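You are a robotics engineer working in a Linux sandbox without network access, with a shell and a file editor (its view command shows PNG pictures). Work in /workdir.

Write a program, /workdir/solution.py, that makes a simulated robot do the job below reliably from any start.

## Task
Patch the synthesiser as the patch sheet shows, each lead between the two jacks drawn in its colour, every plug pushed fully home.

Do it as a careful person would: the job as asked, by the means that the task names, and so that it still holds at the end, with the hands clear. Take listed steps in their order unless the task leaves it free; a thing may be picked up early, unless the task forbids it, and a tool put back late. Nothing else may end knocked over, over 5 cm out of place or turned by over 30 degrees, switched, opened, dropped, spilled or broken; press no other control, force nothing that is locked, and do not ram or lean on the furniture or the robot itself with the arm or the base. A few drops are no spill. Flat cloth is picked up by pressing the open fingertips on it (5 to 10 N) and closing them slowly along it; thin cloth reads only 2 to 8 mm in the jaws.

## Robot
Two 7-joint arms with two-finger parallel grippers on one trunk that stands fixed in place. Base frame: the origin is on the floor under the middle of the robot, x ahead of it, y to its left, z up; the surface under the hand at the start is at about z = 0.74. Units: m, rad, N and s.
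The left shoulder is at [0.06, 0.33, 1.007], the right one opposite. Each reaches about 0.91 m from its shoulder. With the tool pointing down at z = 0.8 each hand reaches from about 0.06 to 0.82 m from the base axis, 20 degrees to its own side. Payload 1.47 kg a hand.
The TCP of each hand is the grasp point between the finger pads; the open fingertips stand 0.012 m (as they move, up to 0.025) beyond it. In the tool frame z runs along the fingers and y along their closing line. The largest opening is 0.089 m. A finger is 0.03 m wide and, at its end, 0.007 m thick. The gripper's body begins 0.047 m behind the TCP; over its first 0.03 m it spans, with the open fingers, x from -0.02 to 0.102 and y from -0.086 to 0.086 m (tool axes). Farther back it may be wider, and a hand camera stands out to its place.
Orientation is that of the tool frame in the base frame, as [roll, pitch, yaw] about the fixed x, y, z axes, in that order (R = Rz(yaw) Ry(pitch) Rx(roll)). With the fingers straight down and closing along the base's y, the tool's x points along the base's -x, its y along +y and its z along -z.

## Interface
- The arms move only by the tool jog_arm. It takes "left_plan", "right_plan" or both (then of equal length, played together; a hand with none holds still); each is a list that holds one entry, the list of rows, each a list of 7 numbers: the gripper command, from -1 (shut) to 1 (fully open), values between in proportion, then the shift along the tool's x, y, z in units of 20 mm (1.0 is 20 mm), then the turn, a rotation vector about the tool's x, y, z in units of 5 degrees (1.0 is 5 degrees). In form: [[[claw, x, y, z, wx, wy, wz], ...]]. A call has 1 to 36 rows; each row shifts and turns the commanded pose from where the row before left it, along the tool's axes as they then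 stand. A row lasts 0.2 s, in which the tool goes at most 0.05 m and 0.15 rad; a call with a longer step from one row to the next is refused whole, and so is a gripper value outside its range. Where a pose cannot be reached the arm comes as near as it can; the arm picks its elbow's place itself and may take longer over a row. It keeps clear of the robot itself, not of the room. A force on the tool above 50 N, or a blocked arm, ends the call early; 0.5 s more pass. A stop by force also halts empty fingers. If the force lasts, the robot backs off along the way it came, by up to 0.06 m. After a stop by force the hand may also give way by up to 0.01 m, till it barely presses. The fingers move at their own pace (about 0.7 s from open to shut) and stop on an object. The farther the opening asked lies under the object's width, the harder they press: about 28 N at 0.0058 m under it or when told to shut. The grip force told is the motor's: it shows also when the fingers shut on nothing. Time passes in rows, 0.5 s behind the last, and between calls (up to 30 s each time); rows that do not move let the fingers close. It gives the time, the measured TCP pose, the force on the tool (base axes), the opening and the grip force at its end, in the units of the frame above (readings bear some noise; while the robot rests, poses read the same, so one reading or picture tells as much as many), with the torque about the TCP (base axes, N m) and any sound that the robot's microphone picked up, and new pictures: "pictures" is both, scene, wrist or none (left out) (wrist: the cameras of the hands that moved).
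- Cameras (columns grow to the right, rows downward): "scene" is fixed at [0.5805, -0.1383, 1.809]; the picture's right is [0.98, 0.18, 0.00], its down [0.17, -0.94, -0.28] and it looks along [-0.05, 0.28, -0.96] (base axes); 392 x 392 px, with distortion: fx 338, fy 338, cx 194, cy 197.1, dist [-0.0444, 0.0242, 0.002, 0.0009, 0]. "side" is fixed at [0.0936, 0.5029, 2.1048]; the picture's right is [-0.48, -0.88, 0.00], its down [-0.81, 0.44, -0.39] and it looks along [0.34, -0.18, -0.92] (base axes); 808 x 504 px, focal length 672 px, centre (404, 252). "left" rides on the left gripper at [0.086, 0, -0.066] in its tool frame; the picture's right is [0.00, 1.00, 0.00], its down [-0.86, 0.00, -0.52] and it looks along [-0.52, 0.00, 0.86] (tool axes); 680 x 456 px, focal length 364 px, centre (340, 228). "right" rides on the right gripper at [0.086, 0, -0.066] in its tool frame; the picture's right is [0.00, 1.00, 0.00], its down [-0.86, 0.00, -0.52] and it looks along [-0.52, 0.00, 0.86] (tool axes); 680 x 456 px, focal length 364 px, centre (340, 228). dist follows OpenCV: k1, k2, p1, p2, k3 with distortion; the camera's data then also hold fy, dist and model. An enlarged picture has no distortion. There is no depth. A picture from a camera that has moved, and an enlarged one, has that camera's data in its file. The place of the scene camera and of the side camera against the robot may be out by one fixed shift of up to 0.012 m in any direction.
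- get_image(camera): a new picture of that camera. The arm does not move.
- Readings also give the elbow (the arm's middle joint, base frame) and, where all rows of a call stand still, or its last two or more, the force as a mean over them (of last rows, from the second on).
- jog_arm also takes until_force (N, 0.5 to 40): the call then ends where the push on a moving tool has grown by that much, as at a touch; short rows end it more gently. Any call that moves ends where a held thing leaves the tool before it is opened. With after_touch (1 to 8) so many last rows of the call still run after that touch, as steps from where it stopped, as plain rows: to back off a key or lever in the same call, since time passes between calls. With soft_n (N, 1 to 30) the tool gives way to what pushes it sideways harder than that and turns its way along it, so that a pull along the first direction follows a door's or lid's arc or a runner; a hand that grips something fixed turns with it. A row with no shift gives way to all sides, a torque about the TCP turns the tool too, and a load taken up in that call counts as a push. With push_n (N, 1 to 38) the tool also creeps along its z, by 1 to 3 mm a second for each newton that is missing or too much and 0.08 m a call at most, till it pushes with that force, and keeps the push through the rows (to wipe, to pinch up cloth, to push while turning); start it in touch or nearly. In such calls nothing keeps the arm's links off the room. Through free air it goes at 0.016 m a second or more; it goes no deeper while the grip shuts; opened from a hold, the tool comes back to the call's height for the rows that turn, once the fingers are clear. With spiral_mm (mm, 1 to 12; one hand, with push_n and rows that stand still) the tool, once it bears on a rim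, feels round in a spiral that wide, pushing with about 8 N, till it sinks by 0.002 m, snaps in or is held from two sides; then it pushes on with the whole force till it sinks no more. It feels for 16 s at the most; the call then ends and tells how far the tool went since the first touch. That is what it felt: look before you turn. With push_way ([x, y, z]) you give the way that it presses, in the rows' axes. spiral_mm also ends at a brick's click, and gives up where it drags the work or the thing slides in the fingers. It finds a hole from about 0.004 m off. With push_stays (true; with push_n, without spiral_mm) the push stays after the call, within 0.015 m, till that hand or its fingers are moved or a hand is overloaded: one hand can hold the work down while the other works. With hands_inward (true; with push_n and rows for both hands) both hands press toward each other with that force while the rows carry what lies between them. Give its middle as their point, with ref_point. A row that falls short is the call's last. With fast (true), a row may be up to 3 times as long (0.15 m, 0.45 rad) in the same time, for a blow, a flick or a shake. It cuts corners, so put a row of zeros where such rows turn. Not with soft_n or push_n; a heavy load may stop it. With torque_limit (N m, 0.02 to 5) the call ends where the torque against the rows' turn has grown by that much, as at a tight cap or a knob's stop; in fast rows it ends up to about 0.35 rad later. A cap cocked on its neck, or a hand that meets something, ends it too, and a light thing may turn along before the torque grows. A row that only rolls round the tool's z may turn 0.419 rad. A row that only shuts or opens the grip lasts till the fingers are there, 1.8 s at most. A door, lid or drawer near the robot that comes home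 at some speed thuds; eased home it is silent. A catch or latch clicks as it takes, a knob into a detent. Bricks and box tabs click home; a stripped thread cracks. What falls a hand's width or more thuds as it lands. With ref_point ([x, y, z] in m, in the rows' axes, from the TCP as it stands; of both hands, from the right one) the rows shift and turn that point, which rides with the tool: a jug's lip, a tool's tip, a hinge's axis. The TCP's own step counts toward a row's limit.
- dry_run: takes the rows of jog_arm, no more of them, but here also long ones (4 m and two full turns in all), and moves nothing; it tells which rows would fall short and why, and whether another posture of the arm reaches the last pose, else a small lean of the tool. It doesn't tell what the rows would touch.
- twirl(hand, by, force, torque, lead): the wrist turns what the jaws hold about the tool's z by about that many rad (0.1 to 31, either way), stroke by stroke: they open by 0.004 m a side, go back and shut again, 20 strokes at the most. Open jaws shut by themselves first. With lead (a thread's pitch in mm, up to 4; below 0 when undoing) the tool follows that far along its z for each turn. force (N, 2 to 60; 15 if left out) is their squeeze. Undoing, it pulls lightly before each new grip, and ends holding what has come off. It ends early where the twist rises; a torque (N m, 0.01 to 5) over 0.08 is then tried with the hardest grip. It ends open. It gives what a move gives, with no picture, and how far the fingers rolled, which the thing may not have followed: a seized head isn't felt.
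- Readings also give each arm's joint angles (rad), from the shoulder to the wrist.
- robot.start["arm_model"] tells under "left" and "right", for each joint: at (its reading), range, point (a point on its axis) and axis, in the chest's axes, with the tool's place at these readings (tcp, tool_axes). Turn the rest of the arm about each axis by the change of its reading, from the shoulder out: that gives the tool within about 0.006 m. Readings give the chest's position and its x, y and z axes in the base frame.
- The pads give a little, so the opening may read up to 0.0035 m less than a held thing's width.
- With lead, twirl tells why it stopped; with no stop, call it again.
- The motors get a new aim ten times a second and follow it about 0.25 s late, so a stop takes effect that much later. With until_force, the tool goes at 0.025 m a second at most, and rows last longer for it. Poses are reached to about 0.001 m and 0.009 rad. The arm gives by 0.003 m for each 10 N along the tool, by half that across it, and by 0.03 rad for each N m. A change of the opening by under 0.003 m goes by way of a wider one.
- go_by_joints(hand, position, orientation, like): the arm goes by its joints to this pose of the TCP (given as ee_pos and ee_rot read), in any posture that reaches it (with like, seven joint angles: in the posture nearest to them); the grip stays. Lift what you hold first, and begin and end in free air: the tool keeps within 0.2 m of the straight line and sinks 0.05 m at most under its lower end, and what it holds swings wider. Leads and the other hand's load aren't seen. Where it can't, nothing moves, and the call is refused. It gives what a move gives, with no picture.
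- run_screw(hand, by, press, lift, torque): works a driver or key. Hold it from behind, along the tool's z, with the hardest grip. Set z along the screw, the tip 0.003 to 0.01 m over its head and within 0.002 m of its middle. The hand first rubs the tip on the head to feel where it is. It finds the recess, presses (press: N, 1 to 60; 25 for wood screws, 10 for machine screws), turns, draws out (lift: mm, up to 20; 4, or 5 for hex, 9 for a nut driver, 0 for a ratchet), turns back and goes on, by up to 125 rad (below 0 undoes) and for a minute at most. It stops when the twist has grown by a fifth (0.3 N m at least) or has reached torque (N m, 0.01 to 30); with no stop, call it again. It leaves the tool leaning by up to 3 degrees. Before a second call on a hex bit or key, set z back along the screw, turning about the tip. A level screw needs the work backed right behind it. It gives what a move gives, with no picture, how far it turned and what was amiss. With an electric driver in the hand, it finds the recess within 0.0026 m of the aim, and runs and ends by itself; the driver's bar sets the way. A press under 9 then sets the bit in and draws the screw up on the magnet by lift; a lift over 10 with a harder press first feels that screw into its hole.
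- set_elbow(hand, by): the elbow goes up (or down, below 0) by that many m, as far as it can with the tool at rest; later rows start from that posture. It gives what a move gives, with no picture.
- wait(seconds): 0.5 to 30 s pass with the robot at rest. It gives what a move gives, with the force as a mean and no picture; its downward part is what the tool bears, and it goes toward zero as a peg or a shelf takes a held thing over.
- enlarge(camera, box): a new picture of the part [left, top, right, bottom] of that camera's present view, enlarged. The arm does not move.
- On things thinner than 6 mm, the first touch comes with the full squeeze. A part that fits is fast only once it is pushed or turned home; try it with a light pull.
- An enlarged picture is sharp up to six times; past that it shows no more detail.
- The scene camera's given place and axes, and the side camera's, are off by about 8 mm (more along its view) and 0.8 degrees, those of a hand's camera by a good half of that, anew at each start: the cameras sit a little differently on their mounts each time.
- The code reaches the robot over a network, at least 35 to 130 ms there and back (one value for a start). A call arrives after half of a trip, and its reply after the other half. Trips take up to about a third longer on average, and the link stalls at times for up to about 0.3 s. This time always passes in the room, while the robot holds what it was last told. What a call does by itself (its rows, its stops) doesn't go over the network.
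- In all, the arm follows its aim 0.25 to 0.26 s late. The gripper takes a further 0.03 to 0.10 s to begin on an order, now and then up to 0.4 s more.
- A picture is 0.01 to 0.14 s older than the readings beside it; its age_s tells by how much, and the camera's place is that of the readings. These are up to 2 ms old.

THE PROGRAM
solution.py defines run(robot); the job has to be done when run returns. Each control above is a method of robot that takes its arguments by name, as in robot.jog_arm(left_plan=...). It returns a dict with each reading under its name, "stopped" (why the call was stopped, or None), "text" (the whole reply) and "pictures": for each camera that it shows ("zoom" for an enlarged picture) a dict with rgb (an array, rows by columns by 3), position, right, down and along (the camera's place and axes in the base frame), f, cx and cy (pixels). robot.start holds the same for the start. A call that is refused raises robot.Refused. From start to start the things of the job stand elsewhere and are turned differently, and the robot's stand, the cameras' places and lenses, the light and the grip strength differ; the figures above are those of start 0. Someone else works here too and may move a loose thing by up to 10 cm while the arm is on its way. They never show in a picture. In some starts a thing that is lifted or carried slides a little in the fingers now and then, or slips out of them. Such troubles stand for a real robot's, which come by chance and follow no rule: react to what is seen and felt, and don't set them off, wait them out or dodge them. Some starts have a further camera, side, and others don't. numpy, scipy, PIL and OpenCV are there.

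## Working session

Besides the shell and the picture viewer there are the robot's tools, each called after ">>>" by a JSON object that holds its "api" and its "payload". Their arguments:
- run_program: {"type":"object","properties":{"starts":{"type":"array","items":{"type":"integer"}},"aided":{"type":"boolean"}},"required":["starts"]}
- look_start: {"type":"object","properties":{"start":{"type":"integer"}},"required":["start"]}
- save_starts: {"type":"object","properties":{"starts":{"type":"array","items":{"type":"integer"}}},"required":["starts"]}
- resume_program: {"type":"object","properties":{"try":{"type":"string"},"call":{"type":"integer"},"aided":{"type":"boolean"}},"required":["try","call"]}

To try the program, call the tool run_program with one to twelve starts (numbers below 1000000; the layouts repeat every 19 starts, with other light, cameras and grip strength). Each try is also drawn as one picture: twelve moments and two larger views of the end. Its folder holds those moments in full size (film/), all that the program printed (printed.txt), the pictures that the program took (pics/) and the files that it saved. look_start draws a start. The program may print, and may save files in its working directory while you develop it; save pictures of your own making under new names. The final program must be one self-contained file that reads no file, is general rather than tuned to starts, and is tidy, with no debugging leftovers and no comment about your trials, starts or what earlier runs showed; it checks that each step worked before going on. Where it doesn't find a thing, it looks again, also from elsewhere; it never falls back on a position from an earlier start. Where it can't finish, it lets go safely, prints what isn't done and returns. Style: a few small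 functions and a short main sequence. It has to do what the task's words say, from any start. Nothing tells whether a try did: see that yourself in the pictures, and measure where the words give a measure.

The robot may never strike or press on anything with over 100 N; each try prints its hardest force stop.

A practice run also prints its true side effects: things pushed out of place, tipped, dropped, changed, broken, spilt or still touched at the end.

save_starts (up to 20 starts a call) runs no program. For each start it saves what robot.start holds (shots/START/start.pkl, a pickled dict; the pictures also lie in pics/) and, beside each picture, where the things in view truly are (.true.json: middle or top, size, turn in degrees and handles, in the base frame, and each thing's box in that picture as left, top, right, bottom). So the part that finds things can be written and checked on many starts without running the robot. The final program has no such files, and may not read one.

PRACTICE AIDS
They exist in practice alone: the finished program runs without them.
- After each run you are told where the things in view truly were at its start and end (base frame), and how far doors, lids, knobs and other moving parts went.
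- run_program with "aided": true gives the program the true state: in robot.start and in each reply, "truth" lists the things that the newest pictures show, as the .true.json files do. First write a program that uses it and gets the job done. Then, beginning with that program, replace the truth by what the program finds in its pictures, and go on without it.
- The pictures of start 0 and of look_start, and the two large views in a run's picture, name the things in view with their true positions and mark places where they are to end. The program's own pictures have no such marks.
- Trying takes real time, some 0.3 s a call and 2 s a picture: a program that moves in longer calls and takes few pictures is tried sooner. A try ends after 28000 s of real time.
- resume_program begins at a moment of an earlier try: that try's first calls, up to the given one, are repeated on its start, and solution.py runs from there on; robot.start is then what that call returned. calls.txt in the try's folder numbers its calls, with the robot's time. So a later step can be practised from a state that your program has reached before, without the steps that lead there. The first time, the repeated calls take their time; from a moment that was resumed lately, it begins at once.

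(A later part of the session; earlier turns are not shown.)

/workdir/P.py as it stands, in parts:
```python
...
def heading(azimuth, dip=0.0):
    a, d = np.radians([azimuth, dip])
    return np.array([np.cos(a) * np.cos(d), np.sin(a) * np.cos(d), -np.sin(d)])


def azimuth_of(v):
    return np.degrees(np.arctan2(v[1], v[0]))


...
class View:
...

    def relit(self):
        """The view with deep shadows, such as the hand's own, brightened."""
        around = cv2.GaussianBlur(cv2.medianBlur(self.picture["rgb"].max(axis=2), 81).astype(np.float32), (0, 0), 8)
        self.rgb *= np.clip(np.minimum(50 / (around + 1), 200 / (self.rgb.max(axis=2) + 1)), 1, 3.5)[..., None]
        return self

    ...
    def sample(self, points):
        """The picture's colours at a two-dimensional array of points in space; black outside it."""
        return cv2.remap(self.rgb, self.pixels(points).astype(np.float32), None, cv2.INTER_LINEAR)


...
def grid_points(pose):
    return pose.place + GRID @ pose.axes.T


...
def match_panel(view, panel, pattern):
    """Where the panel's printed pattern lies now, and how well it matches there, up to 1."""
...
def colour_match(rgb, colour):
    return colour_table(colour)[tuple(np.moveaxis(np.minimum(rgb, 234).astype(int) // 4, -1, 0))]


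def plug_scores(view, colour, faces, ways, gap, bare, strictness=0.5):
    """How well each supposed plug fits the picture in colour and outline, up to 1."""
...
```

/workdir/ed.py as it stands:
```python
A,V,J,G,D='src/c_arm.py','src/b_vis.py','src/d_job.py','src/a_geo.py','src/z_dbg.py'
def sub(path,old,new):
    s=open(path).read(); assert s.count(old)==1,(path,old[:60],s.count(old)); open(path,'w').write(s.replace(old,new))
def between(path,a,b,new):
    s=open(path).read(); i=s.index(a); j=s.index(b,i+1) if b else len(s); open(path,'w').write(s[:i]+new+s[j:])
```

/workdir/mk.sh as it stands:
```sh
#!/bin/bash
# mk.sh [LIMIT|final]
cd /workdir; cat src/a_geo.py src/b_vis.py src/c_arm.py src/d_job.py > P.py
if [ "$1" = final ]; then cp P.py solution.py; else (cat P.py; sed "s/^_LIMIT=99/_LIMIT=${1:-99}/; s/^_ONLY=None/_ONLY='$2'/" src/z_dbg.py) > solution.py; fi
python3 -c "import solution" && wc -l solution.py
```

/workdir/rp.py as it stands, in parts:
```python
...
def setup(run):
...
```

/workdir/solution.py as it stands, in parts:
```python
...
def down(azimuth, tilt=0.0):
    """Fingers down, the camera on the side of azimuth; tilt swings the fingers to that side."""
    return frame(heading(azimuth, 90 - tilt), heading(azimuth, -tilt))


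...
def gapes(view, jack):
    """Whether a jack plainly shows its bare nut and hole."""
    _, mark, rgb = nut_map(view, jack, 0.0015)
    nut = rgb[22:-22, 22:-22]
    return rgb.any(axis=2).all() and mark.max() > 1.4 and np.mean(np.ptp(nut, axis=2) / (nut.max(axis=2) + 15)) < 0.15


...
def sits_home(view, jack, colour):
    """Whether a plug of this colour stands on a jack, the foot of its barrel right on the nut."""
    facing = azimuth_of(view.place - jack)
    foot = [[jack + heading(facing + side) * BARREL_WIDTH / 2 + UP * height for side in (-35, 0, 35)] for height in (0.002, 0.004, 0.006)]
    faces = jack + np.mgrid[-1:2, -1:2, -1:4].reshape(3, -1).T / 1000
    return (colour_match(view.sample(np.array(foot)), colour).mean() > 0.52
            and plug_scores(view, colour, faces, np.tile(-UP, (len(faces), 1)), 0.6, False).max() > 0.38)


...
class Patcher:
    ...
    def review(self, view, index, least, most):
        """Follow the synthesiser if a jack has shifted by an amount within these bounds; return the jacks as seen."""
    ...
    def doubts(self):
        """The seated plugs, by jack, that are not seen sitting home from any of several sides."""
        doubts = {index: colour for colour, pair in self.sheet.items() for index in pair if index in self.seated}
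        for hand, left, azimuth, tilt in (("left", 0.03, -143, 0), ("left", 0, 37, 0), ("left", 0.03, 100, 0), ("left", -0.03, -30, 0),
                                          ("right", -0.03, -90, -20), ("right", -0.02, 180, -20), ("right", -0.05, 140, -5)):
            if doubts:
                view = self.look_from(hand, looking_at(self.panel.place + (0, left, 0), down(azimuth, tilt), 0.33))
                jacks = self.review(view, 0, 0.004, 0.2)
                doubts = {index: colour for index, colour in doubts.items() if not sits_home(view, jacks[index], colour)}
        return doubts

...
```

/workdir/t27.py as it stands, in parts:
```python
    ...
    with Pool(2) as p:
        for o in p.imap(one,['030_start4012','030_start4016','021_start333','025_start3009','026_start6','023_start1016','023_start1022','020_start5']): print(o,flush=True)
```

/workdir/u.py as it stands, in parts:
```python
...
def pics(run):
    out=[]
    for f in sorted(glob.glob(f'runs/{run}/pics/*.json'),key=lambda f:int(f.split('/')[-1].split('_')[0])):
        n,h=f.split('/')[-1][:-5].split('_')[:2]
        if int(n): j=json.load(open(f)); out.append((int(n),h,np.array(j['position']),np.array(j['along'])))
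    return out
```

>>> {"api": "run_program", "payload": {"starts": [4012,4024,4022,4021], "aided": true}}

```text
start 4012: the program ran to its end; ended at 1009 s after 467 calls; force stops 0; side effects: none; picture: runs/037_start4012/film.png
truly, at the start (base frame, m): synthesiser cable middle [0.818, -0.151, 0.751]; synthesiser cable plug middle [0.717, -0.134, 0.754], turned -90.0 degrees; synthesiser cable plug middle [0.717, -0.167, 0.754], turned -90.0 degrees; synthesiser cable middle [0.685, 0.496, 0.751]; synthesiser cable plug middle [0.669, 0.395, 0.754], turned 1.0 degrees; synthesiser cable plug middle [0.703, 0.395, 0.754], turned 1.0 degrees; synthesiser cable middle [0.818, -0.289, 0.751]; synthesiser cable plug middle [0.717, -0.272, 0.754], turned -90.0 degrees; synthesiser cable plug middle [0.717, -0.305, 0.754], turned -90.0 degrees; synthesiser cable middle [0.547, 0.494, 0.751]; synthesiser cable plug middle [0.531, 0.393, 0.754], turned 1.0 degrees; synthesiser cable plug middle [0.565, 0.394, 0.754], turned 1.0 degrees; synthesiser cable middle [0.754, 0.496, 0.751]; synthesiser cable plug middle [0.738, 0.396, 0.754], turned 1.0 degrees; synthesiser cable plug middle [0.772, 0.396, 0.754], turned 1.0 degrees; synthesiser cable middle [0.818, -0.22, 0.751]
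truly, at the end (base frame, m): synthesiser cable middle [0.639, 0.255, 0.892]; synthesiser cable plug middle [0.654, 0.219, 0.795], turned 35.0 degrees; synthesiser cable plug middle [0.612, 0.266, 0.795], turned 128.0 degrees; synthesiser cable middle [0.623, 0.222, 0.885]; synthesiser cable plug middle [0.574, 0.263, 0.795], turned -55.0 degrees; synthesiser cable plug middle [0.621, 0.166, 0.795], turned -122.0 degrees; synthesiser cable middle [0.639, 0.205, 0.878]; synthesiser cable plug middle [0.659, 0.17, 0.795], turned 34.0 degrees; synthesiser cable plug middle [0.617, 0.216, 0.795], turned 131.0 degrees; synthesiser cable middle [0.635, 0.176, 0.886]; synthesiser cable plug middle [0.579, 0.213, 0.795], turned -54.0 degrees; synthesiser cable plug middle [0.663, 0.12, 0.795], turned -122.0 degrees; synthesiser cable middle [0.639, 0.125, 0.887]; synthesiser cable plug middle [0.583, 0.163, 0.795], turned -58.0 degrees; synthesiser cable plug middle [0.667, 0.07, 0.795], turned -119.0 degrees; synthesiser cable middle [0.643, 0.082, 0.888]
scenario None
Pushed home but not made out in the last look: a plug of green, purple.
All leads are patched.
leads 8.0 mishaps 0

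start 4024: the program ran to its end; ended at 967 s after 459 calls; force stops 0; side effects: none; picture: runs/037_start4024/film.png
truly, at the start (base frame, m): synthesiser cable middle [0.718, -0.201, 0.751]; synthesiser cable plug middle [0.617, -0.184, 0.754], turned -90.0 degrees; synthesiser cable plug middle [0.617, -0.217, 0.754], turned -90.0 degrees; synthesiser cable middle [0.58, 0.444, 0.751]; synthesiser cable plug middle [0.557, 0.345, 0.754], turned -4.0 degrees; synthesiser cable plug middle [0.591, 0.342, 0.754], turned -4.0 degrees; synthesiser cable middle [0.718, -0.339, 0.751]; synthesiser cable plug middle [0.617, -0.322, 0.754], turned -90.0 degrees; synthesiser cable plug middle [0.617, -0.355, 0.754], turned -90.0 degrees; synthesiser cable middle [0.443, 0.453, 0.751]; synthesiser cable plug middle [0.419, 0.354, 0.754], turned -4.0 degrees; synthesiser cable plug middle [0.453, 0.351, 0.754], turned -4.0 degrees; synthesiser cable middle [0.649, 0.439, 0.751]; synthesiser cable plug middle [0.626, 0.34, 0.754], turned -4.0 degrees; synthesiser cable plug middle [0.66, 0.338, 0.754], turned -4.0 degrees; synthesiser cable middle [0.718, -0.27, 0.751]
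truly, at the end (base frame, m): synthesiser cable middle [0.529, 0.206, 0.893]; synthesiser cable plug middle [0.544, 0.174, 0.795], turned 38.0 degrees; synthesiser cable plug middle [0.5, 0.219, 0.795], turned 132.0 degrees; synthesiser cable middle [0.506, 0.172, 0.888]; synthesiser cable plug middle [0.462, 0.214, 0.795], turned -57.0 degrees; synthesiser cable plug middle [0.512, 0.119, 0.795], turned -119.0 degrees; synthesiser cable middle [0.493, 0.137, 0.823]; synthesiser cable plug middle [0.55, 0.124, 0.795], turned 7.0 degrees; synthesiser cable plug middle [0.506, 0.169, 0.795], turned 123.0 degrees; synthesiser cable middle [0.526, 0.126, 0.888]; synthesiser cable plug middle [0.468, 0.165, 0.795], turned -57.0 degrees; synthesiser cable plug middle [0.556, 0.074, 0.795], turned -116.0 degrees; synthesiser cable middle [0.531, 0.078, 0.887]; synthesiser cable plug middle [0.474, 0.115, 0.795], turned -52.0 degrees; synthesiser cable plug middle [0.562, 0.025, 0.795], turned -122.0 degrees; synthesiser cable middle [0.539, 0.032, 0.888]
scenario None
All leads are patched.
leads 8.0 mishaps 0

start 4022: the program ran to its end; ended at 1102 s after 505 calls; force stops 0; side effects: none; picture: runs/037_start4022/film.png
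truly, at the start (base frame, m): synthesiser cable middle [0.718, -0.15, 0.751]; synthesiser cable plug middle [0.617, -0.133, 0.754], turned -90.0 degrees; synthesiser cable plug middle [0.617, -0.167, 0.754], turned -90.0 degrees; synthesiser cable middle [0.581, 0.504, 0.751]; synthesiser cable plug middle [0.566, 0.403, 0.754], turned 1.0 degrees; synthesiser cable plug middle [0.6, 0.404, 0.754], turned 1.0 degrees; synthesiser cable middle [0.718, -0.288, 0.751]; synthesiser cable plug middle [0.617, -0.271, 0.754], turned -90.0 degrees; synthesiser cable plug middle [0.617, -0.305, 0.754], turned -90.0 degrees; synthesiser cable middle [0.443, 0.501, 0.751]; synthesiser cable plug middle [0.428, 0.401, 0.754], turned 1.0 degrees; synthesiser cable plug middle [0.462, 0.401, 0.754], turned 1.0 degrees; synthesiser cable middle [0.65, 0.505, 0.751]; synthesiser cable plug middle [0.635, 0.404, 0.754], turned 1.0 degrees; synthesiser cable plug middle [0.669, 0.405, 0.754], turned 1.0 degrees; synthesiser cable middle [0.718, -0.219, 0.751]
truly, at the end (base frame, m): synthesiser cable middle [0.538, 0.25, 0.893]; synthesiser cable plug middle [0.553, 0.219, 0.795], turned 45.0 degrees; synthesiser cable plug middle [0.51, 0.266, 0.795], turned 127.0 degrees; synthesiser cable middle [0.516, 0.219, 0.888]; synthesiser cable plug middle [0.473, 0.262, 0.795], turned -58.0 degrees; synthesiser cable plug middle [0.52, 0.166, 0.795], turned -118.0 degrees; synthesiser cable middle [0.545, 0.198, 0.891]; synthesiser cable plug middle [0.557, 0.169, 0.795], turned 36.0 degrees; synthesiser cable plug middle [0.515, 0.216, 0.795], turned 136.0 degrees; synthesiser cable middle [0.535, 0.174, 0.887]; synthesiser cable plug middle [0.477, 0.212, 0.795], turned -58.0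 degrees; synthesiser cable plug middle [0.562, 0.12, 0.795], turned -118.0 degrees; synthesiser cable middle [0.541, 0.129, 0.885]; synthesiser cable plug middle [0.482, 0.163, 0.795], turned -58.0 degrees; synthesiser cable plug middle [0.566, 0.07, 0.795], turned -118.0 degrees; synthesiser cable middle [0.552, 0.092, 0.888]
scenario out_10
All leads are patched.
leads 8.0 mishaps 2

start 4021: the program ran to its end; ended at 1178 s after 554 calls; force stops 0; side effects: none; picture: runs/037_start4021/film.png
truly, at the start (base frame, m): synthesiser cable middle [0.768, -0.201, 0.751]; synthesiser cable plug middle [0.667, -0.184, 0.754], turned -90.0 degrees; synthesiser cable plug middle [0.667, -0.217, 0.754], turned -90.0 degrees; synthesiser cable middle [0.642, 0.446, 0.751]; synthesiser cable plug middle [0.627, 0.346, 0.754], turned 1.0 degrees; synthesiser cable plug middle [0.661, 0.346, 0.754], turned 1.0 degrees; synthesiser cable middle [0.768, -0.339, 0.751]; synthesiser cable plug middle [0.667, -0.322, 0.754], turned -90.0 degrees; synthesiser cable plug middle [0.667, -0.355, 0.754], turned -90.0 degrees; synthesiser cable middle [0.504, 0.444, 0.751]; synthesiser cable plug middle [0.489, 0.343, 0.754], turned 1.0 degrees; synthesiser cable plug middle [0.523, 0.344, 0.754], turned 1.0 degrees; synthesiser cable middle [0.711, 0.447, 0.751]; synthesiser cable plug middle [0.696, 0.347, 0.754], turned 1.0 degrees; synthesiser cable plug middle [0.73, 0.347, 0.754], turned 1.0 degrees; synthesiser cable middle [0.768, -0.27, 0.751]
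truly, at the end (base frame, m): synthesiser cable middle [0.581, 0.197, 0.894]; synthesiser cable plug middle [0.595, 0.166, 0.795], turned 43.0 degrees; synthesiser cable plug middle [0.554, 0.213, 0.795], turned 122.0 degrees; synthesiser cable middle [0.557, 0.166, 0.889]; synthesiser cable plug middle [0.516, 0.211, 0.795], turned -55.0 degrees; synthesiser cable plug middle [0.561, 0.114, 0.795], turned -125.0 degrees; synthesiser cable middle [0.555, 0.144, 0.848]; synthesiser cable plug middle [0.598, 0.116, 0.795], turned 11.0 degrees; synthesiser cable plug middle [0.557, 0.164, 0.795], turned 114.0 degrees; synthesiser cable middle [0.574, 0.119, 0.888]; synthesiser cable plug middle [0.519, 0.161, 0.795], turned -59.0 degrees; synthesiser cable plug middle [0.602, 0.066, 0.795], turned -121.0 degrees; synthesiser cable middle [0.582, 0.075, 0.884]; synthesiser cable plug middle [0.523, 0.111, 0.795], turned -50.0 degrees; synthesiser cable plug middle [0.605, 0.016, 0.795], turned -109.0 degrees; synthesiser cable middle [0.582, 0.025, 0.889]
scenario out_14
All leads are patched.
leads 8.0 mishaps 1
```

```bash
cd /workdir; python3 sm.py 037 20; cat insp.py sh.py lg.py | head -70
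```

```text
== 037_start4012 S=(0.62,0.14) n=706 t=1008 real=23min elbow 0.222@336 scenario None / Pushed home but not made out in the last look: a plug of green, purple. / All leads are patched. / leads 8.0 mishaps 0
   298 yellow went [ -0.7  -0.8 -32.7] snap
   444 green SNAG l z0.871 F[-1.3, 0.2, -2.9] M[-0.01, 0.0, -0.01]
== 037_start4021 S=(0.56,0.09) n=832 t=1177 real=27min elbow 0.272@2 scenario out_14 / All leads are patched. / leads 8.0 mishaps 1
   391 blue INJECT: pull 14
   392 blue plug_second.insert.move: heard: pop
   508 blue unplug.move: heard: pop
   611 green SNAG l z0.873 F[-1.9, -1.2, -2.6] M[-0.03, 0.05, -0.02]
== 037_start4022 S=(0.52,0.14) n=755 t=1101 real=26min elbow 0.272@2 scenario out_10 / All leads are patched. / leads 8.0 mishaps 2
   441 green INJECT: pull 10
   442 green plug_first.insert.move: heard: pop
   445 green SNAG l z0.872 F[-1.0, -1.8, -2.7] M[-0.04, 0.03, 0.03]
   461 green plug_second: its first plug came out again
   481 green SNAG l z0.870 F[-1.5, -1.0, -2.8] M[-0.05, -0.01, -0.03]
== 037_start4024 S=(0.52,0.09) n=679 t=966 real=22min elbow 0.259@223 scenario None / All leads are patched. / leads 8.0 mishaps 0
   221 purple went [ -3.1   1.7 -29.9] snap
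   441 green SNAG l z0.869 F[0.0, -0.3, -3.3] M[-0.04, 0.06, -0.01]
import sys
from u import *
import P
from col import view
def foot(v,jack,colour):
    facing=P.azimuth_of(v.place-jack)
    pts=[[jack+P.heading(facing+s)*.0065+P.UP*h for s in (-35,0,35)] for h in (0.002,0.004,0.006)]
    return P.colour_match(v.sample(np.array(pts)),colour).mean()
def shape(v,jack,colour):
    f=jack+np.mgrid[-1:2,-1:2,-1:4].reshape(3,-1).T/1000
    return P.plug_scores(v,colour,f,np.tile(-P.UP,(len(f),1)),0.6,False).max()
for run in sys.argv[1:]:
    L=log(run)
    for i,r in enumerate(L):
        if r['name']=='sits_home':
            (_,k),jack,c=r['args']; v=view(run,k); print(f"{k}:{c[0]}{np.round(jack[:2]*100).astype(int).tolist()} {foot(v,jack,c):.2f} {shape(v,jack,c):.2f}".replace(', ',','),end=' | ')
    print()
# sh.py NNN cols s:i s:i ... 
import sys
from u import *
ims=[cv2.imread(glob.glob(f"runs/{sys.argv[1]}_start{a.split(':')[0]}/m_{int(a.split(':')[1]):03d}_*.png")[0]) for a in sys.argv[3:]]
c=int(sys.argv[2])
if c>2: ims=[cv2.resize(i,None,fx=2/c,fy=2/c,interpolation=cv2.INTER_AREA) for i in ims]
mont(ims,c,'v/a.png',sys.argv[3:])
# lg.py RUN [from [to]] : compact log
import sys,glob
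from u import *
from scipy.spatial.transform import Rotation as Rot
def f(v,n=3): return '('+','.join('%.*f'%(n,x) for x in v)+')'
def line(L,i,run=None):
    r=L[i]; n=r['name']; s=f"{i} {r['who']}"
    if n=='find_plug':
        face,way,fit=r['out']; s+=f" PLUG {r['args'][1]} fit {fit:.2f} {f(face)} way {f(way,2)}"
        tr=L[r['args'][0][-1][1]].get('truth')
        if tr:
            T=tplugs(tr)
            if len(T):
                e=T-(face-.005*way); e=e[np.linalg.norm(e,axis=1).argmin()]*1000
                if np.linalg.norm(e)<28: s+=' truth-est '+f(e,1)
        return s
    if n=='find_nut': return s+' NUT '+('None' if r['out'] is None else f((r['out']-r['args'][1])*1000,1))
    if n=='calibrate': return s+' CAL '+f(r['out'][0][0],4)
    if n in('read_sheet','note','MISHAP'): return s+' '+n+' '+str(r['out']).replace('array','').replace(' ','')[:200]
    if n=='ERR': return s+' ERR '+r['text'].strip().split('\n')[-1][:300]
    if n=='match_panel': return s+' PANEL '+f((r['out'][0][0]-r['args'][1][0])*1000,1)+' %.2f'%r['out'][1]
    if n in('colour_cast','STATE','sits_home'): return None
    if n in('get_image','enlarge'): return None
    s+=f" t={r['time_s']:.0f} r{r['real']:.0f}"
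    hs=[h for h in('left','right') if h+'_plan' in r['opts'] or r['opts'].get('hand')==h]
    for h in hs:
        s+=f" {h[0].upper()}{f(r[h+'_ee_pos'])} w{r[h+'_grip_width']*1000:.1f}"
        F=r[h+'_force']
        if np.linalg.norm(F)>2.5: s+=' F'+f(F,0)
        if '-q' in sys.argv: s+=' q'+f(r[h+'_joint angles'][2:],1)
    ex=[l for l in r['text'].split('\n') if l and not l.startswith(('left','right','chest','time','truth','head','stops so far','hardest press'))]
    if ex: s+=' '+' | '.join('TOUCH' if 'as much as was asked' in l else l for l in ex)[:200]
    return s
if __name__=='__main__':
    a=[x for x in sys.argv[1:] if x!='-q']
    run=glob.glob('runs/'+a[0])[0][5:]; L=log(run)
    lo=int(a[1]) if len(a)>1 else 0; lo=lo if lo>=0 else max(len(L)+lo,0); hi=int(a[2]) if len(a)>2 else len(L)
    for i in range(lo,min(hi,len(L))):
        s=line(L,i)
        if s: print(s.replace('patch_lead.','').replace('advance.',''))
```

```bash
cd /workdir && cat > t30.py <<'E'
from rp import *
import sys
SH=dict(white=[1,5],red=[4,8],purple=[0,7],yellow=[3,11],blue=[6,14],green=[10,13],pink=[9,16],orange=[12,17]); COL={k:c for c,p in SH.items() for k in p}
def foot(v,jack,colour):
    facing=P.azimuth_of(v.place-jack)
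    pts=[[jack+P.heading(facing+s)*.0065+P.UP*h for s in (-35,0,35)] for h in (0.002,0.004,0.006)]
    return P.colour_match(v.sample(np.array(pts)),colour).mean()
def shape(v,jack,colour):
    f=jack+np.mgrid[-1:2,-1:2,-1:4].reshape(3,-1).T/1000
    return P.plug_scores(v,colour,f,np.tile(-P.UP,(len(f),1)),0.6,False).max()
def last_views(run):
    panel,pattern,view=setup(run); L=pics(run); out=[]
    for n,h,p,a in L[::-1]:
        if h not in('left','right'): continue
        if abs(np.linalg.norm(p-panel.place)-.335)<.03:
            v=view(n); pn,l=P.match_panel(v,panel,pattern); out.append((n,v,P.grid_points(pn)))
        elif out: break
    return out[::-1][-7:]
if __name__=='__main__':
  for run,K in(('037_start4012',(0,7,10,13,4,8,6,14)),('030_start4016',(0,7,10,13))):
    Vs=last_views(run); print(run,[v[0] for v in Vs])
    A={k:[(foot(v,G[k],COL[k]),shape(v,G[k],COL[k])) for n,v,G in Vs] for k in K}
    for n,v,G in Vs: v.relit()
    for k in K: print(k,COL[k][:3],' | '.join(f"{a[0]:.2f} {a[1]:.2f}>{foot(v,G[k],COL[k]):.2f} {shape(v,G[k],COL[k]):.2f}" for a,(n,v,G) in zip(A[k],Vs)).replace('0.','.'))
E
python3 t30.py
```

```text
037_start4012 [497, 500, 503, 506, 510, 513, 516]
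0 pur .49 .54>.98 .69 | .52 .33>.52 .33 | .00 .09>.05 .20 | .28 .14>.28 .14 | .00 .26>.00 .26 | .79 .59>.79 .59 | .00 .00>.00 .00
7 pur .31 .34>.85 .42 | .06 .23>.08 .28 | .10 .26>.10 .26 | .11 .34>.25 .39 | .02 .30>.02 .30 | .43 .49>.43 .49 | .17 .42>.47 .60
10 gre .23 .47>.35 .45 | .00 .23>.00 .23 | .20 .51>.20 .51 | .13 .18>.27 .25 | .79 .57>.79 .57 | .19 .42>.19 .42 | .26 .40>.77 .54
13 gre .15 .14>.15 .14 | .07 .43>.07 .43 | .40 .50>.40 .50 | .08 .19>.14 .20 | .00 .29>.00 .29 | .47 .50>.47 .50 | .02 .25>.04 .26
4 red .73 .56>.75 .70 | .86 .38>1.00 .47 | .07 .38>.30 .45 | .44 .39>.45 .39 | .18 .42>.18 .42 | .68 .65>.68 .65 | .35 .48>.35 .48
8 red .42 .38>.95 .41 | .28 .38>.56 .53 | .30 .53>.34 .55 | .42 .41>.86 .50 | .83 .56>.83 .56 | .22 .36>.22 .36 | .58 .35>.56 .37
6 blu .69 .57>.78 .38 | .37 .25>.37 .25 | .12 .47>.12 .47 | .62 .56>.62 .56 | .00 .33>.00 .33 | .73 .62>.73 .62 | .40 .49>.47 .47
14 blu .69 .59>.69 .59 | .33 .52>.38 .52 | .74 .42>.76 .43 | .27 .35>.60 .51 | .66 .61>.66 .61 | .00 .43>.00 .43 | .85 .49>.82 .51
030_start4016 [492, 495, 498, 501, 505, 508]
0 pur .35 .41>.94 .59 | .30 .55>.30 .55 | .00 .17>.03 .34 | .56 .34>.56 .34 | .10 .24>.10 .24 | .93 .70>.93 .70
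7 pur .31 .41>.88 .55 | .17 .16>.21 .16 | .00 .26>.00 .26 | .29 .41>.29 .41 | .11 .20>.11 .20 | .83 .64>.83 .64
10 gre .35 .53>.40 .49 | .28 .24>.28 .24 | .63 .44>.63 .44 | .10 .39>.15 .41 | .75 .46>.75 .46 | .07 .41>.07 .41
13 gre .40 .54>.40 .54 | .32 .46>.32 .46 | .88 .61>.88 .61 | .02 .09>.02 .09 | .14 .55>.14 .55 | .00 .44>.00 .44
```

```bash
cd /workdir && python3 - <<'E'
from ed import *
sub(V,'''    def relit(self):
        """The view with deep shadows, such as the hand's own, brightened."""''','''    def relit(self, level=50):
        """The view with its dark parts, such as the hand's own shadow, brightened towards this level."""''')
sub(V,"np.minimum(50 / (around + 1)","np.minimum(level / (around + 1)")
E
./mk.sh final; cat > t31.py <<'E'
from t30 import *
for run,K,N in(('037_start4012',(0,7,10,13,1,5),None),('030_start4024',(10,13,7),(568,571,574,577,582,585,588)),('030_start4022',(12,17,10),None),('030_start4012',(0,7),None)):
    if N:
        panel,pattern,view=setup(run); Vs=[(n,view(n),P.grid_points(P.match_panel(view(n),panel,pattern)[0])) for n in N]
    else: Vs=last_views(run)
    print(run,[v[0] for v in Vs]); COL[2]='white'; COL[15]='white'; K+=(2,)
    A={k:[(foot(v,G[k],COL[k]),shape(v,G[k],COL[k])) for n,v,G in Vs] for k in K}
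    for n,v,G in Vs: v.relit(110)
    for k in K: print(k,COL[k][:3],' | '.join(f"{a[0]:.2f} {a[1]:.2f}>{foot(v,G[k],COL[k]):.2f} {shape(v,G[k],COL[k]):.2f}" for a,(n,v,G) in zip(A[k],Vs)).replace('0.','.'))
E
python3 t31.py
```

```text
1108 solution.py
037_start4012 [497, 500, 503, 506, 510, 513, 516]
0 pur .49 .54>.93 .67 | .52 .33>.84 .45 | .00 .09>.11 .25 | .28 .14>.81 .17 | .00 .26>.00 .30 | .79 .59>.85 .69 | .00 .00>.00 .00
7 pur .31 .34>.85 .42 | .06 .23>.29 .43 | .10 .26>.39 .35 | .11 .34>.84 .45 | .02 .30>.03 .32 | .43 .49>.52 .49 | .17 .42>.74 .68
10 gre .23 .47>.44 .55 | .00 .23>.00 .23 | .20 .51>.62 .59 | .13 .18>.27 .22 | .79 .57>.91 .64 | .19 .42>.22 .46 | .26 .40>.85 .50
13 gre .15 .14>.28 .13 | .07 .43>.33 .59 | .40 .50>.38 .54 | .08 .19>.66 .25 | .00 .29>.00 .31 | .47 .50>.49 .55 | .02 .25>.07 .31
1 whi .24 .33>.93 .58 | .21 .18>.91 .40 | .03 .19>.35 .28 | .27 .18>.91 .30 | .17 .21>.13 .23 | .83 .43>1.00 .50 | .72 .45>.87 .46
5 whi .44 .40>1.00 .59 | .10 .21>.98 .39 | .05 .14>.48 .27 | .24 .42>1.00 .68 | .10 .12>.11 .12 | .97 .46>1.00 .51 | .00 .18>.00 .20
2 whi .44 .09>.95 .21 | .49 .15>1.00 .35 | .54 .21>1.00 .41 | .59 .13>.91 .22 | .68 .15>.98 .22 | .53 .08>.87 .15 | .90 .11>1.00 .18
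030_start4024 [568, 571, 574, 577, 582, 585, 588]
10 gre .00 .29>.00 .29 | .00 .08>.00 .08 | .00 .28>.00 .29 | .00 .42>.00 .41 | .06 .46>.05 .49 | .00 .33>.00 .35 | .00 .30>.00 .39
13 gre .16 .47>.25 .45 | .28 .45>.40 .52 | .33 .26>.33 .25 | .28 .14>.27 .15 | .60 .19>.61 .21 | .92 .62>.97 .65 | .36 .42>.59 .46
7 pur .78 .48>1.00 .54 | .33 .34>.63 .41 | .12 .24>.22 .25 | .83 .42>.96 .49 | .00 .16>.00 .16 | .33 .47>.33 .47 | .07 .18>.11 .21
2 whi .95 .17>1.00 .20 | 1.00 .30>1.00 .38 | .83 .31>1.00 .40 | .94 .17>1.00 .18 | .82 .10>.86 .13 | .69 .16>.80 .21 | 1.00 .23>1.00 .29
030_start4022 [844, 847, 850, 853, 857, 861]
12 ora .00 .00>.00 .00 | .00 .00>.00 .00 | .00 .00>.00 .01 | .00 .00>.00 .00 | .00 .09>.00 .09 | .00 .03>.00 .02
17 ora .00 .00>.00 .00 | .00 .00>.00 .00 | .00 .00>.00 .00 | .00 .00>.00 .00 | .00 .00>.00 .00 | .00 .00>.00 .00
10 gre .03 .39>.10 .35 | .07 .38>.10 .38 | .00 .38>.00 .32 | .87 .60>.94 .74 | .78 .61>.75 .62 | .00 .37>.00 .34
2 whi .91 .20>.97 .25 | .91 .24>1.00 .37 | .70 .25>1.00 .45 | .54 .13>.59 .16 | .88 .26>.95 .30 | .80 .21>.81 .22
030_start4012 [933, 936, 939, 942, 946, 949, 952]
0 pur .00 .00>.00 .00 | .00 .00>.00 .00 | .00 .00>.00 .00 | .00 .00>.00 .00 | .00 .03>.00 .00 | .00 .00>.00 .00 | .00 .00>.00 .00
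7 pur .00 .00>.00 .00 | .00 .00>.00 .00 | .00 .00>.00 .00 | .00 .00>.00 .00 | .00 .00>.00 .00 | .00 .00>.00 .00 | .00 .05>.00 .03
2 whi .74 .15>.87 .27 | .60 .15>1.00 .32 | .38 .17>1.00 .38 | .44 .14>.92 .29 | .00 .03>.00 .08 | .51 .09>.88 .21 | .91 .10>1.00 .19
```

```bash
cd /workdir && python3 - <<'E'
from ed import *
sub(V,'''    def relit(self, level=50):
        """The view with its dark parts, such as the hand's own shadow, brightened towards this level."""''','''    def relit(self):
        """The view with deep shadows, such as the hand's own, brightened."""''')
sub(V,"np.minimum(level / (around + 1)","np.minimum(50 / (around + 1)")
sub(V,"colour).mean() > 0.52\n","colour).mean() > 0.45 and not gapes(view, jack)\n")
sub(J,"down(azimuth, tilt), 0.33))\n                jacks = self.review(view, 0, 0.004, 0.2)\n","down(azimuth, tilt), 0.33))\n                jacks = self.review(view, 0, 0.004, 0.2)\n                view.relit()\n")
E
./mk.sh final; python3 -m pyflakes solution.py 2>&1 | head; awk 'length>150' solution.py | wc -l; sed -n '/    def plug_first/,$p' solution.py
```

```text
1109 solution.py
python3.13: No module named pyflakes
0
    def plug_first(self, index):
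        """Put the left hand's plug in while the right holds the other; after a miss, take hold of it anew."""
        self.arms.move(left=self.over_jack(index, 0.17), right=self.waiting_pose(index), step=0.035, spin=0.18, rest=2)
        self.review(self.arms.look("left"), index, 0.004, 0.2)
        if not self.insert(index):
            self.dangle()
            self.give_back(self.offering_pose())
            raise Mishap("a plug would not go into its jack")

    def plug_second(self, index, first):
        """Put a lead's other plug in, provided that the first still sits in its jack."""
        self.arms.move(left=self.over_jack(index, 0.11), right=self.rest_pose("right"), step=0.04, rest=2)
        view = self.arms.look("left")
        if gapes(view, self.review(view, index, 0.004, 0.2)[first]):
            self.seated.discard(first)
            raise Mishap("its first plug came out again")
        if not self.insert(index):
            self.give_back(self.waiting_pose(first))
            raise Mishap("a plug would not go into its jack")

    def advance(self, colour):
        """Take the next step with a lead, whichever the hands' holds call for."""
        left, right = self.arms.holds("left"), self.arms.holds("right")
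        index, tied = self.open_jacks(colour)[0], self.seated.intersection(self.sheet[colour])
        if tied and left:
            self.plug_second(index, *tied)
        elif tied and right:
            self.take(colour)
        elif tied:
            self.unplug(*tied)
        elif left and not self.grasp:
            self.pass_to_right(colour)
        elif left and right:
            self.plug_first(index)
        elif left:
            self.catch(colour)
        elif right:
            self.present()
            self.take(colour)
        else:
            self.fetch(colour)

    def lay_down(self, hand):
        """Trail a dangling lead down onto a hand's tray."""
        arms, low = self.arms, self.over_tray(hand, 0.15, TRAY + 0.06)
        arms.lift(hand, arms.pose(hand).at_height(max(arms.pose(hand).place[2], 1.26)))
        arms.swing(hand, self.over_tray(hand, 0.06, 1.26))
        arms.move(**{hand: [self.over_tray(hand, 0.06, 1.1), low.raised(0.03)]}, step=0.03, rest=0)
        arms.feel(hand, low, 4, 0.01)

    def let_go(self, colour):
        """Set down whatever is held, and take both hands clear."""
        arms = self.arms
        if arms.holds("left") and arms.holds("right") and not attempt(self.dangle):
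            arms.grip("right", 0.05)
        for hand in sorted(SHOULDER, key=arms.holds):
            if arms.holds(hand) and not self.seated.intersection(self.sheet[colour]):
                attempt(self.lay_down, hand, tries=2)
            arms.grip(hand, 0.03)
            attempt(self.withdraw, hand)

    def patch_lead(self, colour):
        """Work at one lead till both its plugs are home, starting afresh where the same mishap keeps coming."""
        mishaps = []
        for _ in range(40):
            if not self.open_jacks(colour) or len(mishaps) > 8 or self.patience <= 0:
                break
            try:
                if mishaps and mishaps[-3:] == mishaps[-1:] * 3:
                    mishaps.append("")
                    self.let_go(colour)
                self.advance(colour)
            except Mishap as mishap:
                mishaps.append(str(mishap))
                self.patience -= 1
        if self.open_jacks(colour):
            print(f"The {colour} lead is put aside: {'; '.join(sorted(set(filter(None, mishaps))))}.")
            self.let_go(colour)

    def doubts(self):
        """The seated plugs, by jack, that are not seen sitting home from any of several sides."""
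        doubts = {index: colour for colour, pair in self.sheet.items() for index in pair if index in self.seated}
        for hand, left, azimuth, tilt in (("left", 0.03, -143, 0), ("left", 0, 37, 0), ("left", 0.03, 100, 0), ("left", -0.03, -30, 0),
                                          ("right", -0.03, -90, -20), ("right", -0.02, 180, -20), ("right", -0.05, 140, -5)):
            if doubts:
                view = self.look_from(hand, looking_at(self.panel.place + (0, left, 0), down(azimuth, tilt), 0.33))
                jacks = self.review(view, 0, 0.004, 0.2)
                view.relit()
                doubts = {index: colour for index, colour in doubts.items() if not sits_home(view, jacks[index], colour)}
        return doubts

    def inspect(self):
        """Look the plugs over; after a tug, press on any that is in doubt and look again."""
        for _ in range(3):
            doubts = self.doubts()
            tugged, self.arms.tugged = self.arms.tugged, False
            if not (doubts and tugged):
                break
            for index in doubts:
                if not attempt(self.press_home, index):
                    self.arms.tugged = True
        self.unsure = sorted(set(doubts.values()))

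    def undone(self):
        return [colour for colour in self.sheet if self.open_jacks(colour)]

    def patch_all(self):
        """Patch the leads in turn, mending at once any that is pulled out and coming back later to any that resists."""
        failures = dict.fromkeys(self.sheet, 0)
        for _ in range(3 * len(self.sheet)):
            colour = min(self.undone(), key=failures.get, default=None)
            if colour is None or failures[colour] > 2 or self.patience <= 0:
                return
            attempt(self.patch_lead, colour)
            failures[colour] += bool(self.open_jacks(colour))
            if self.arms.tugged or not self.undone():
                attempt(self.inspect, tries=2)


def attempt(step, *args, tries=1):
    """Run a step; tell whether it went through."""
    for _ in range(tries):
        try:
            step(*args)
            return True
        except Mishap as mishap:
            print(f"Trouble: {mishap}.")
    return False


def run(robot):
    patcher = Patcher(robot)
    if not attempt(patcher.survey, tries=3):
        print("Nothing is patched.")
        return
    patcher.patch_all()
    for hand in SHOULDER:
        attempt(patcher.withdraw, hand)
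    if patcher.unsure:
        print(f"Pushed home but not made out in the last look: a plug of {', '.join(patcher.unsure)}.")
    print(f"Not patched: {', '.join(patcher.undone())}." if patcher.undone() else "All leads are patched.")
```

```bash
cd /workdir && cp -r src src_v8 && cp solution.py sol_v8.py
```

```text
(no output)
```

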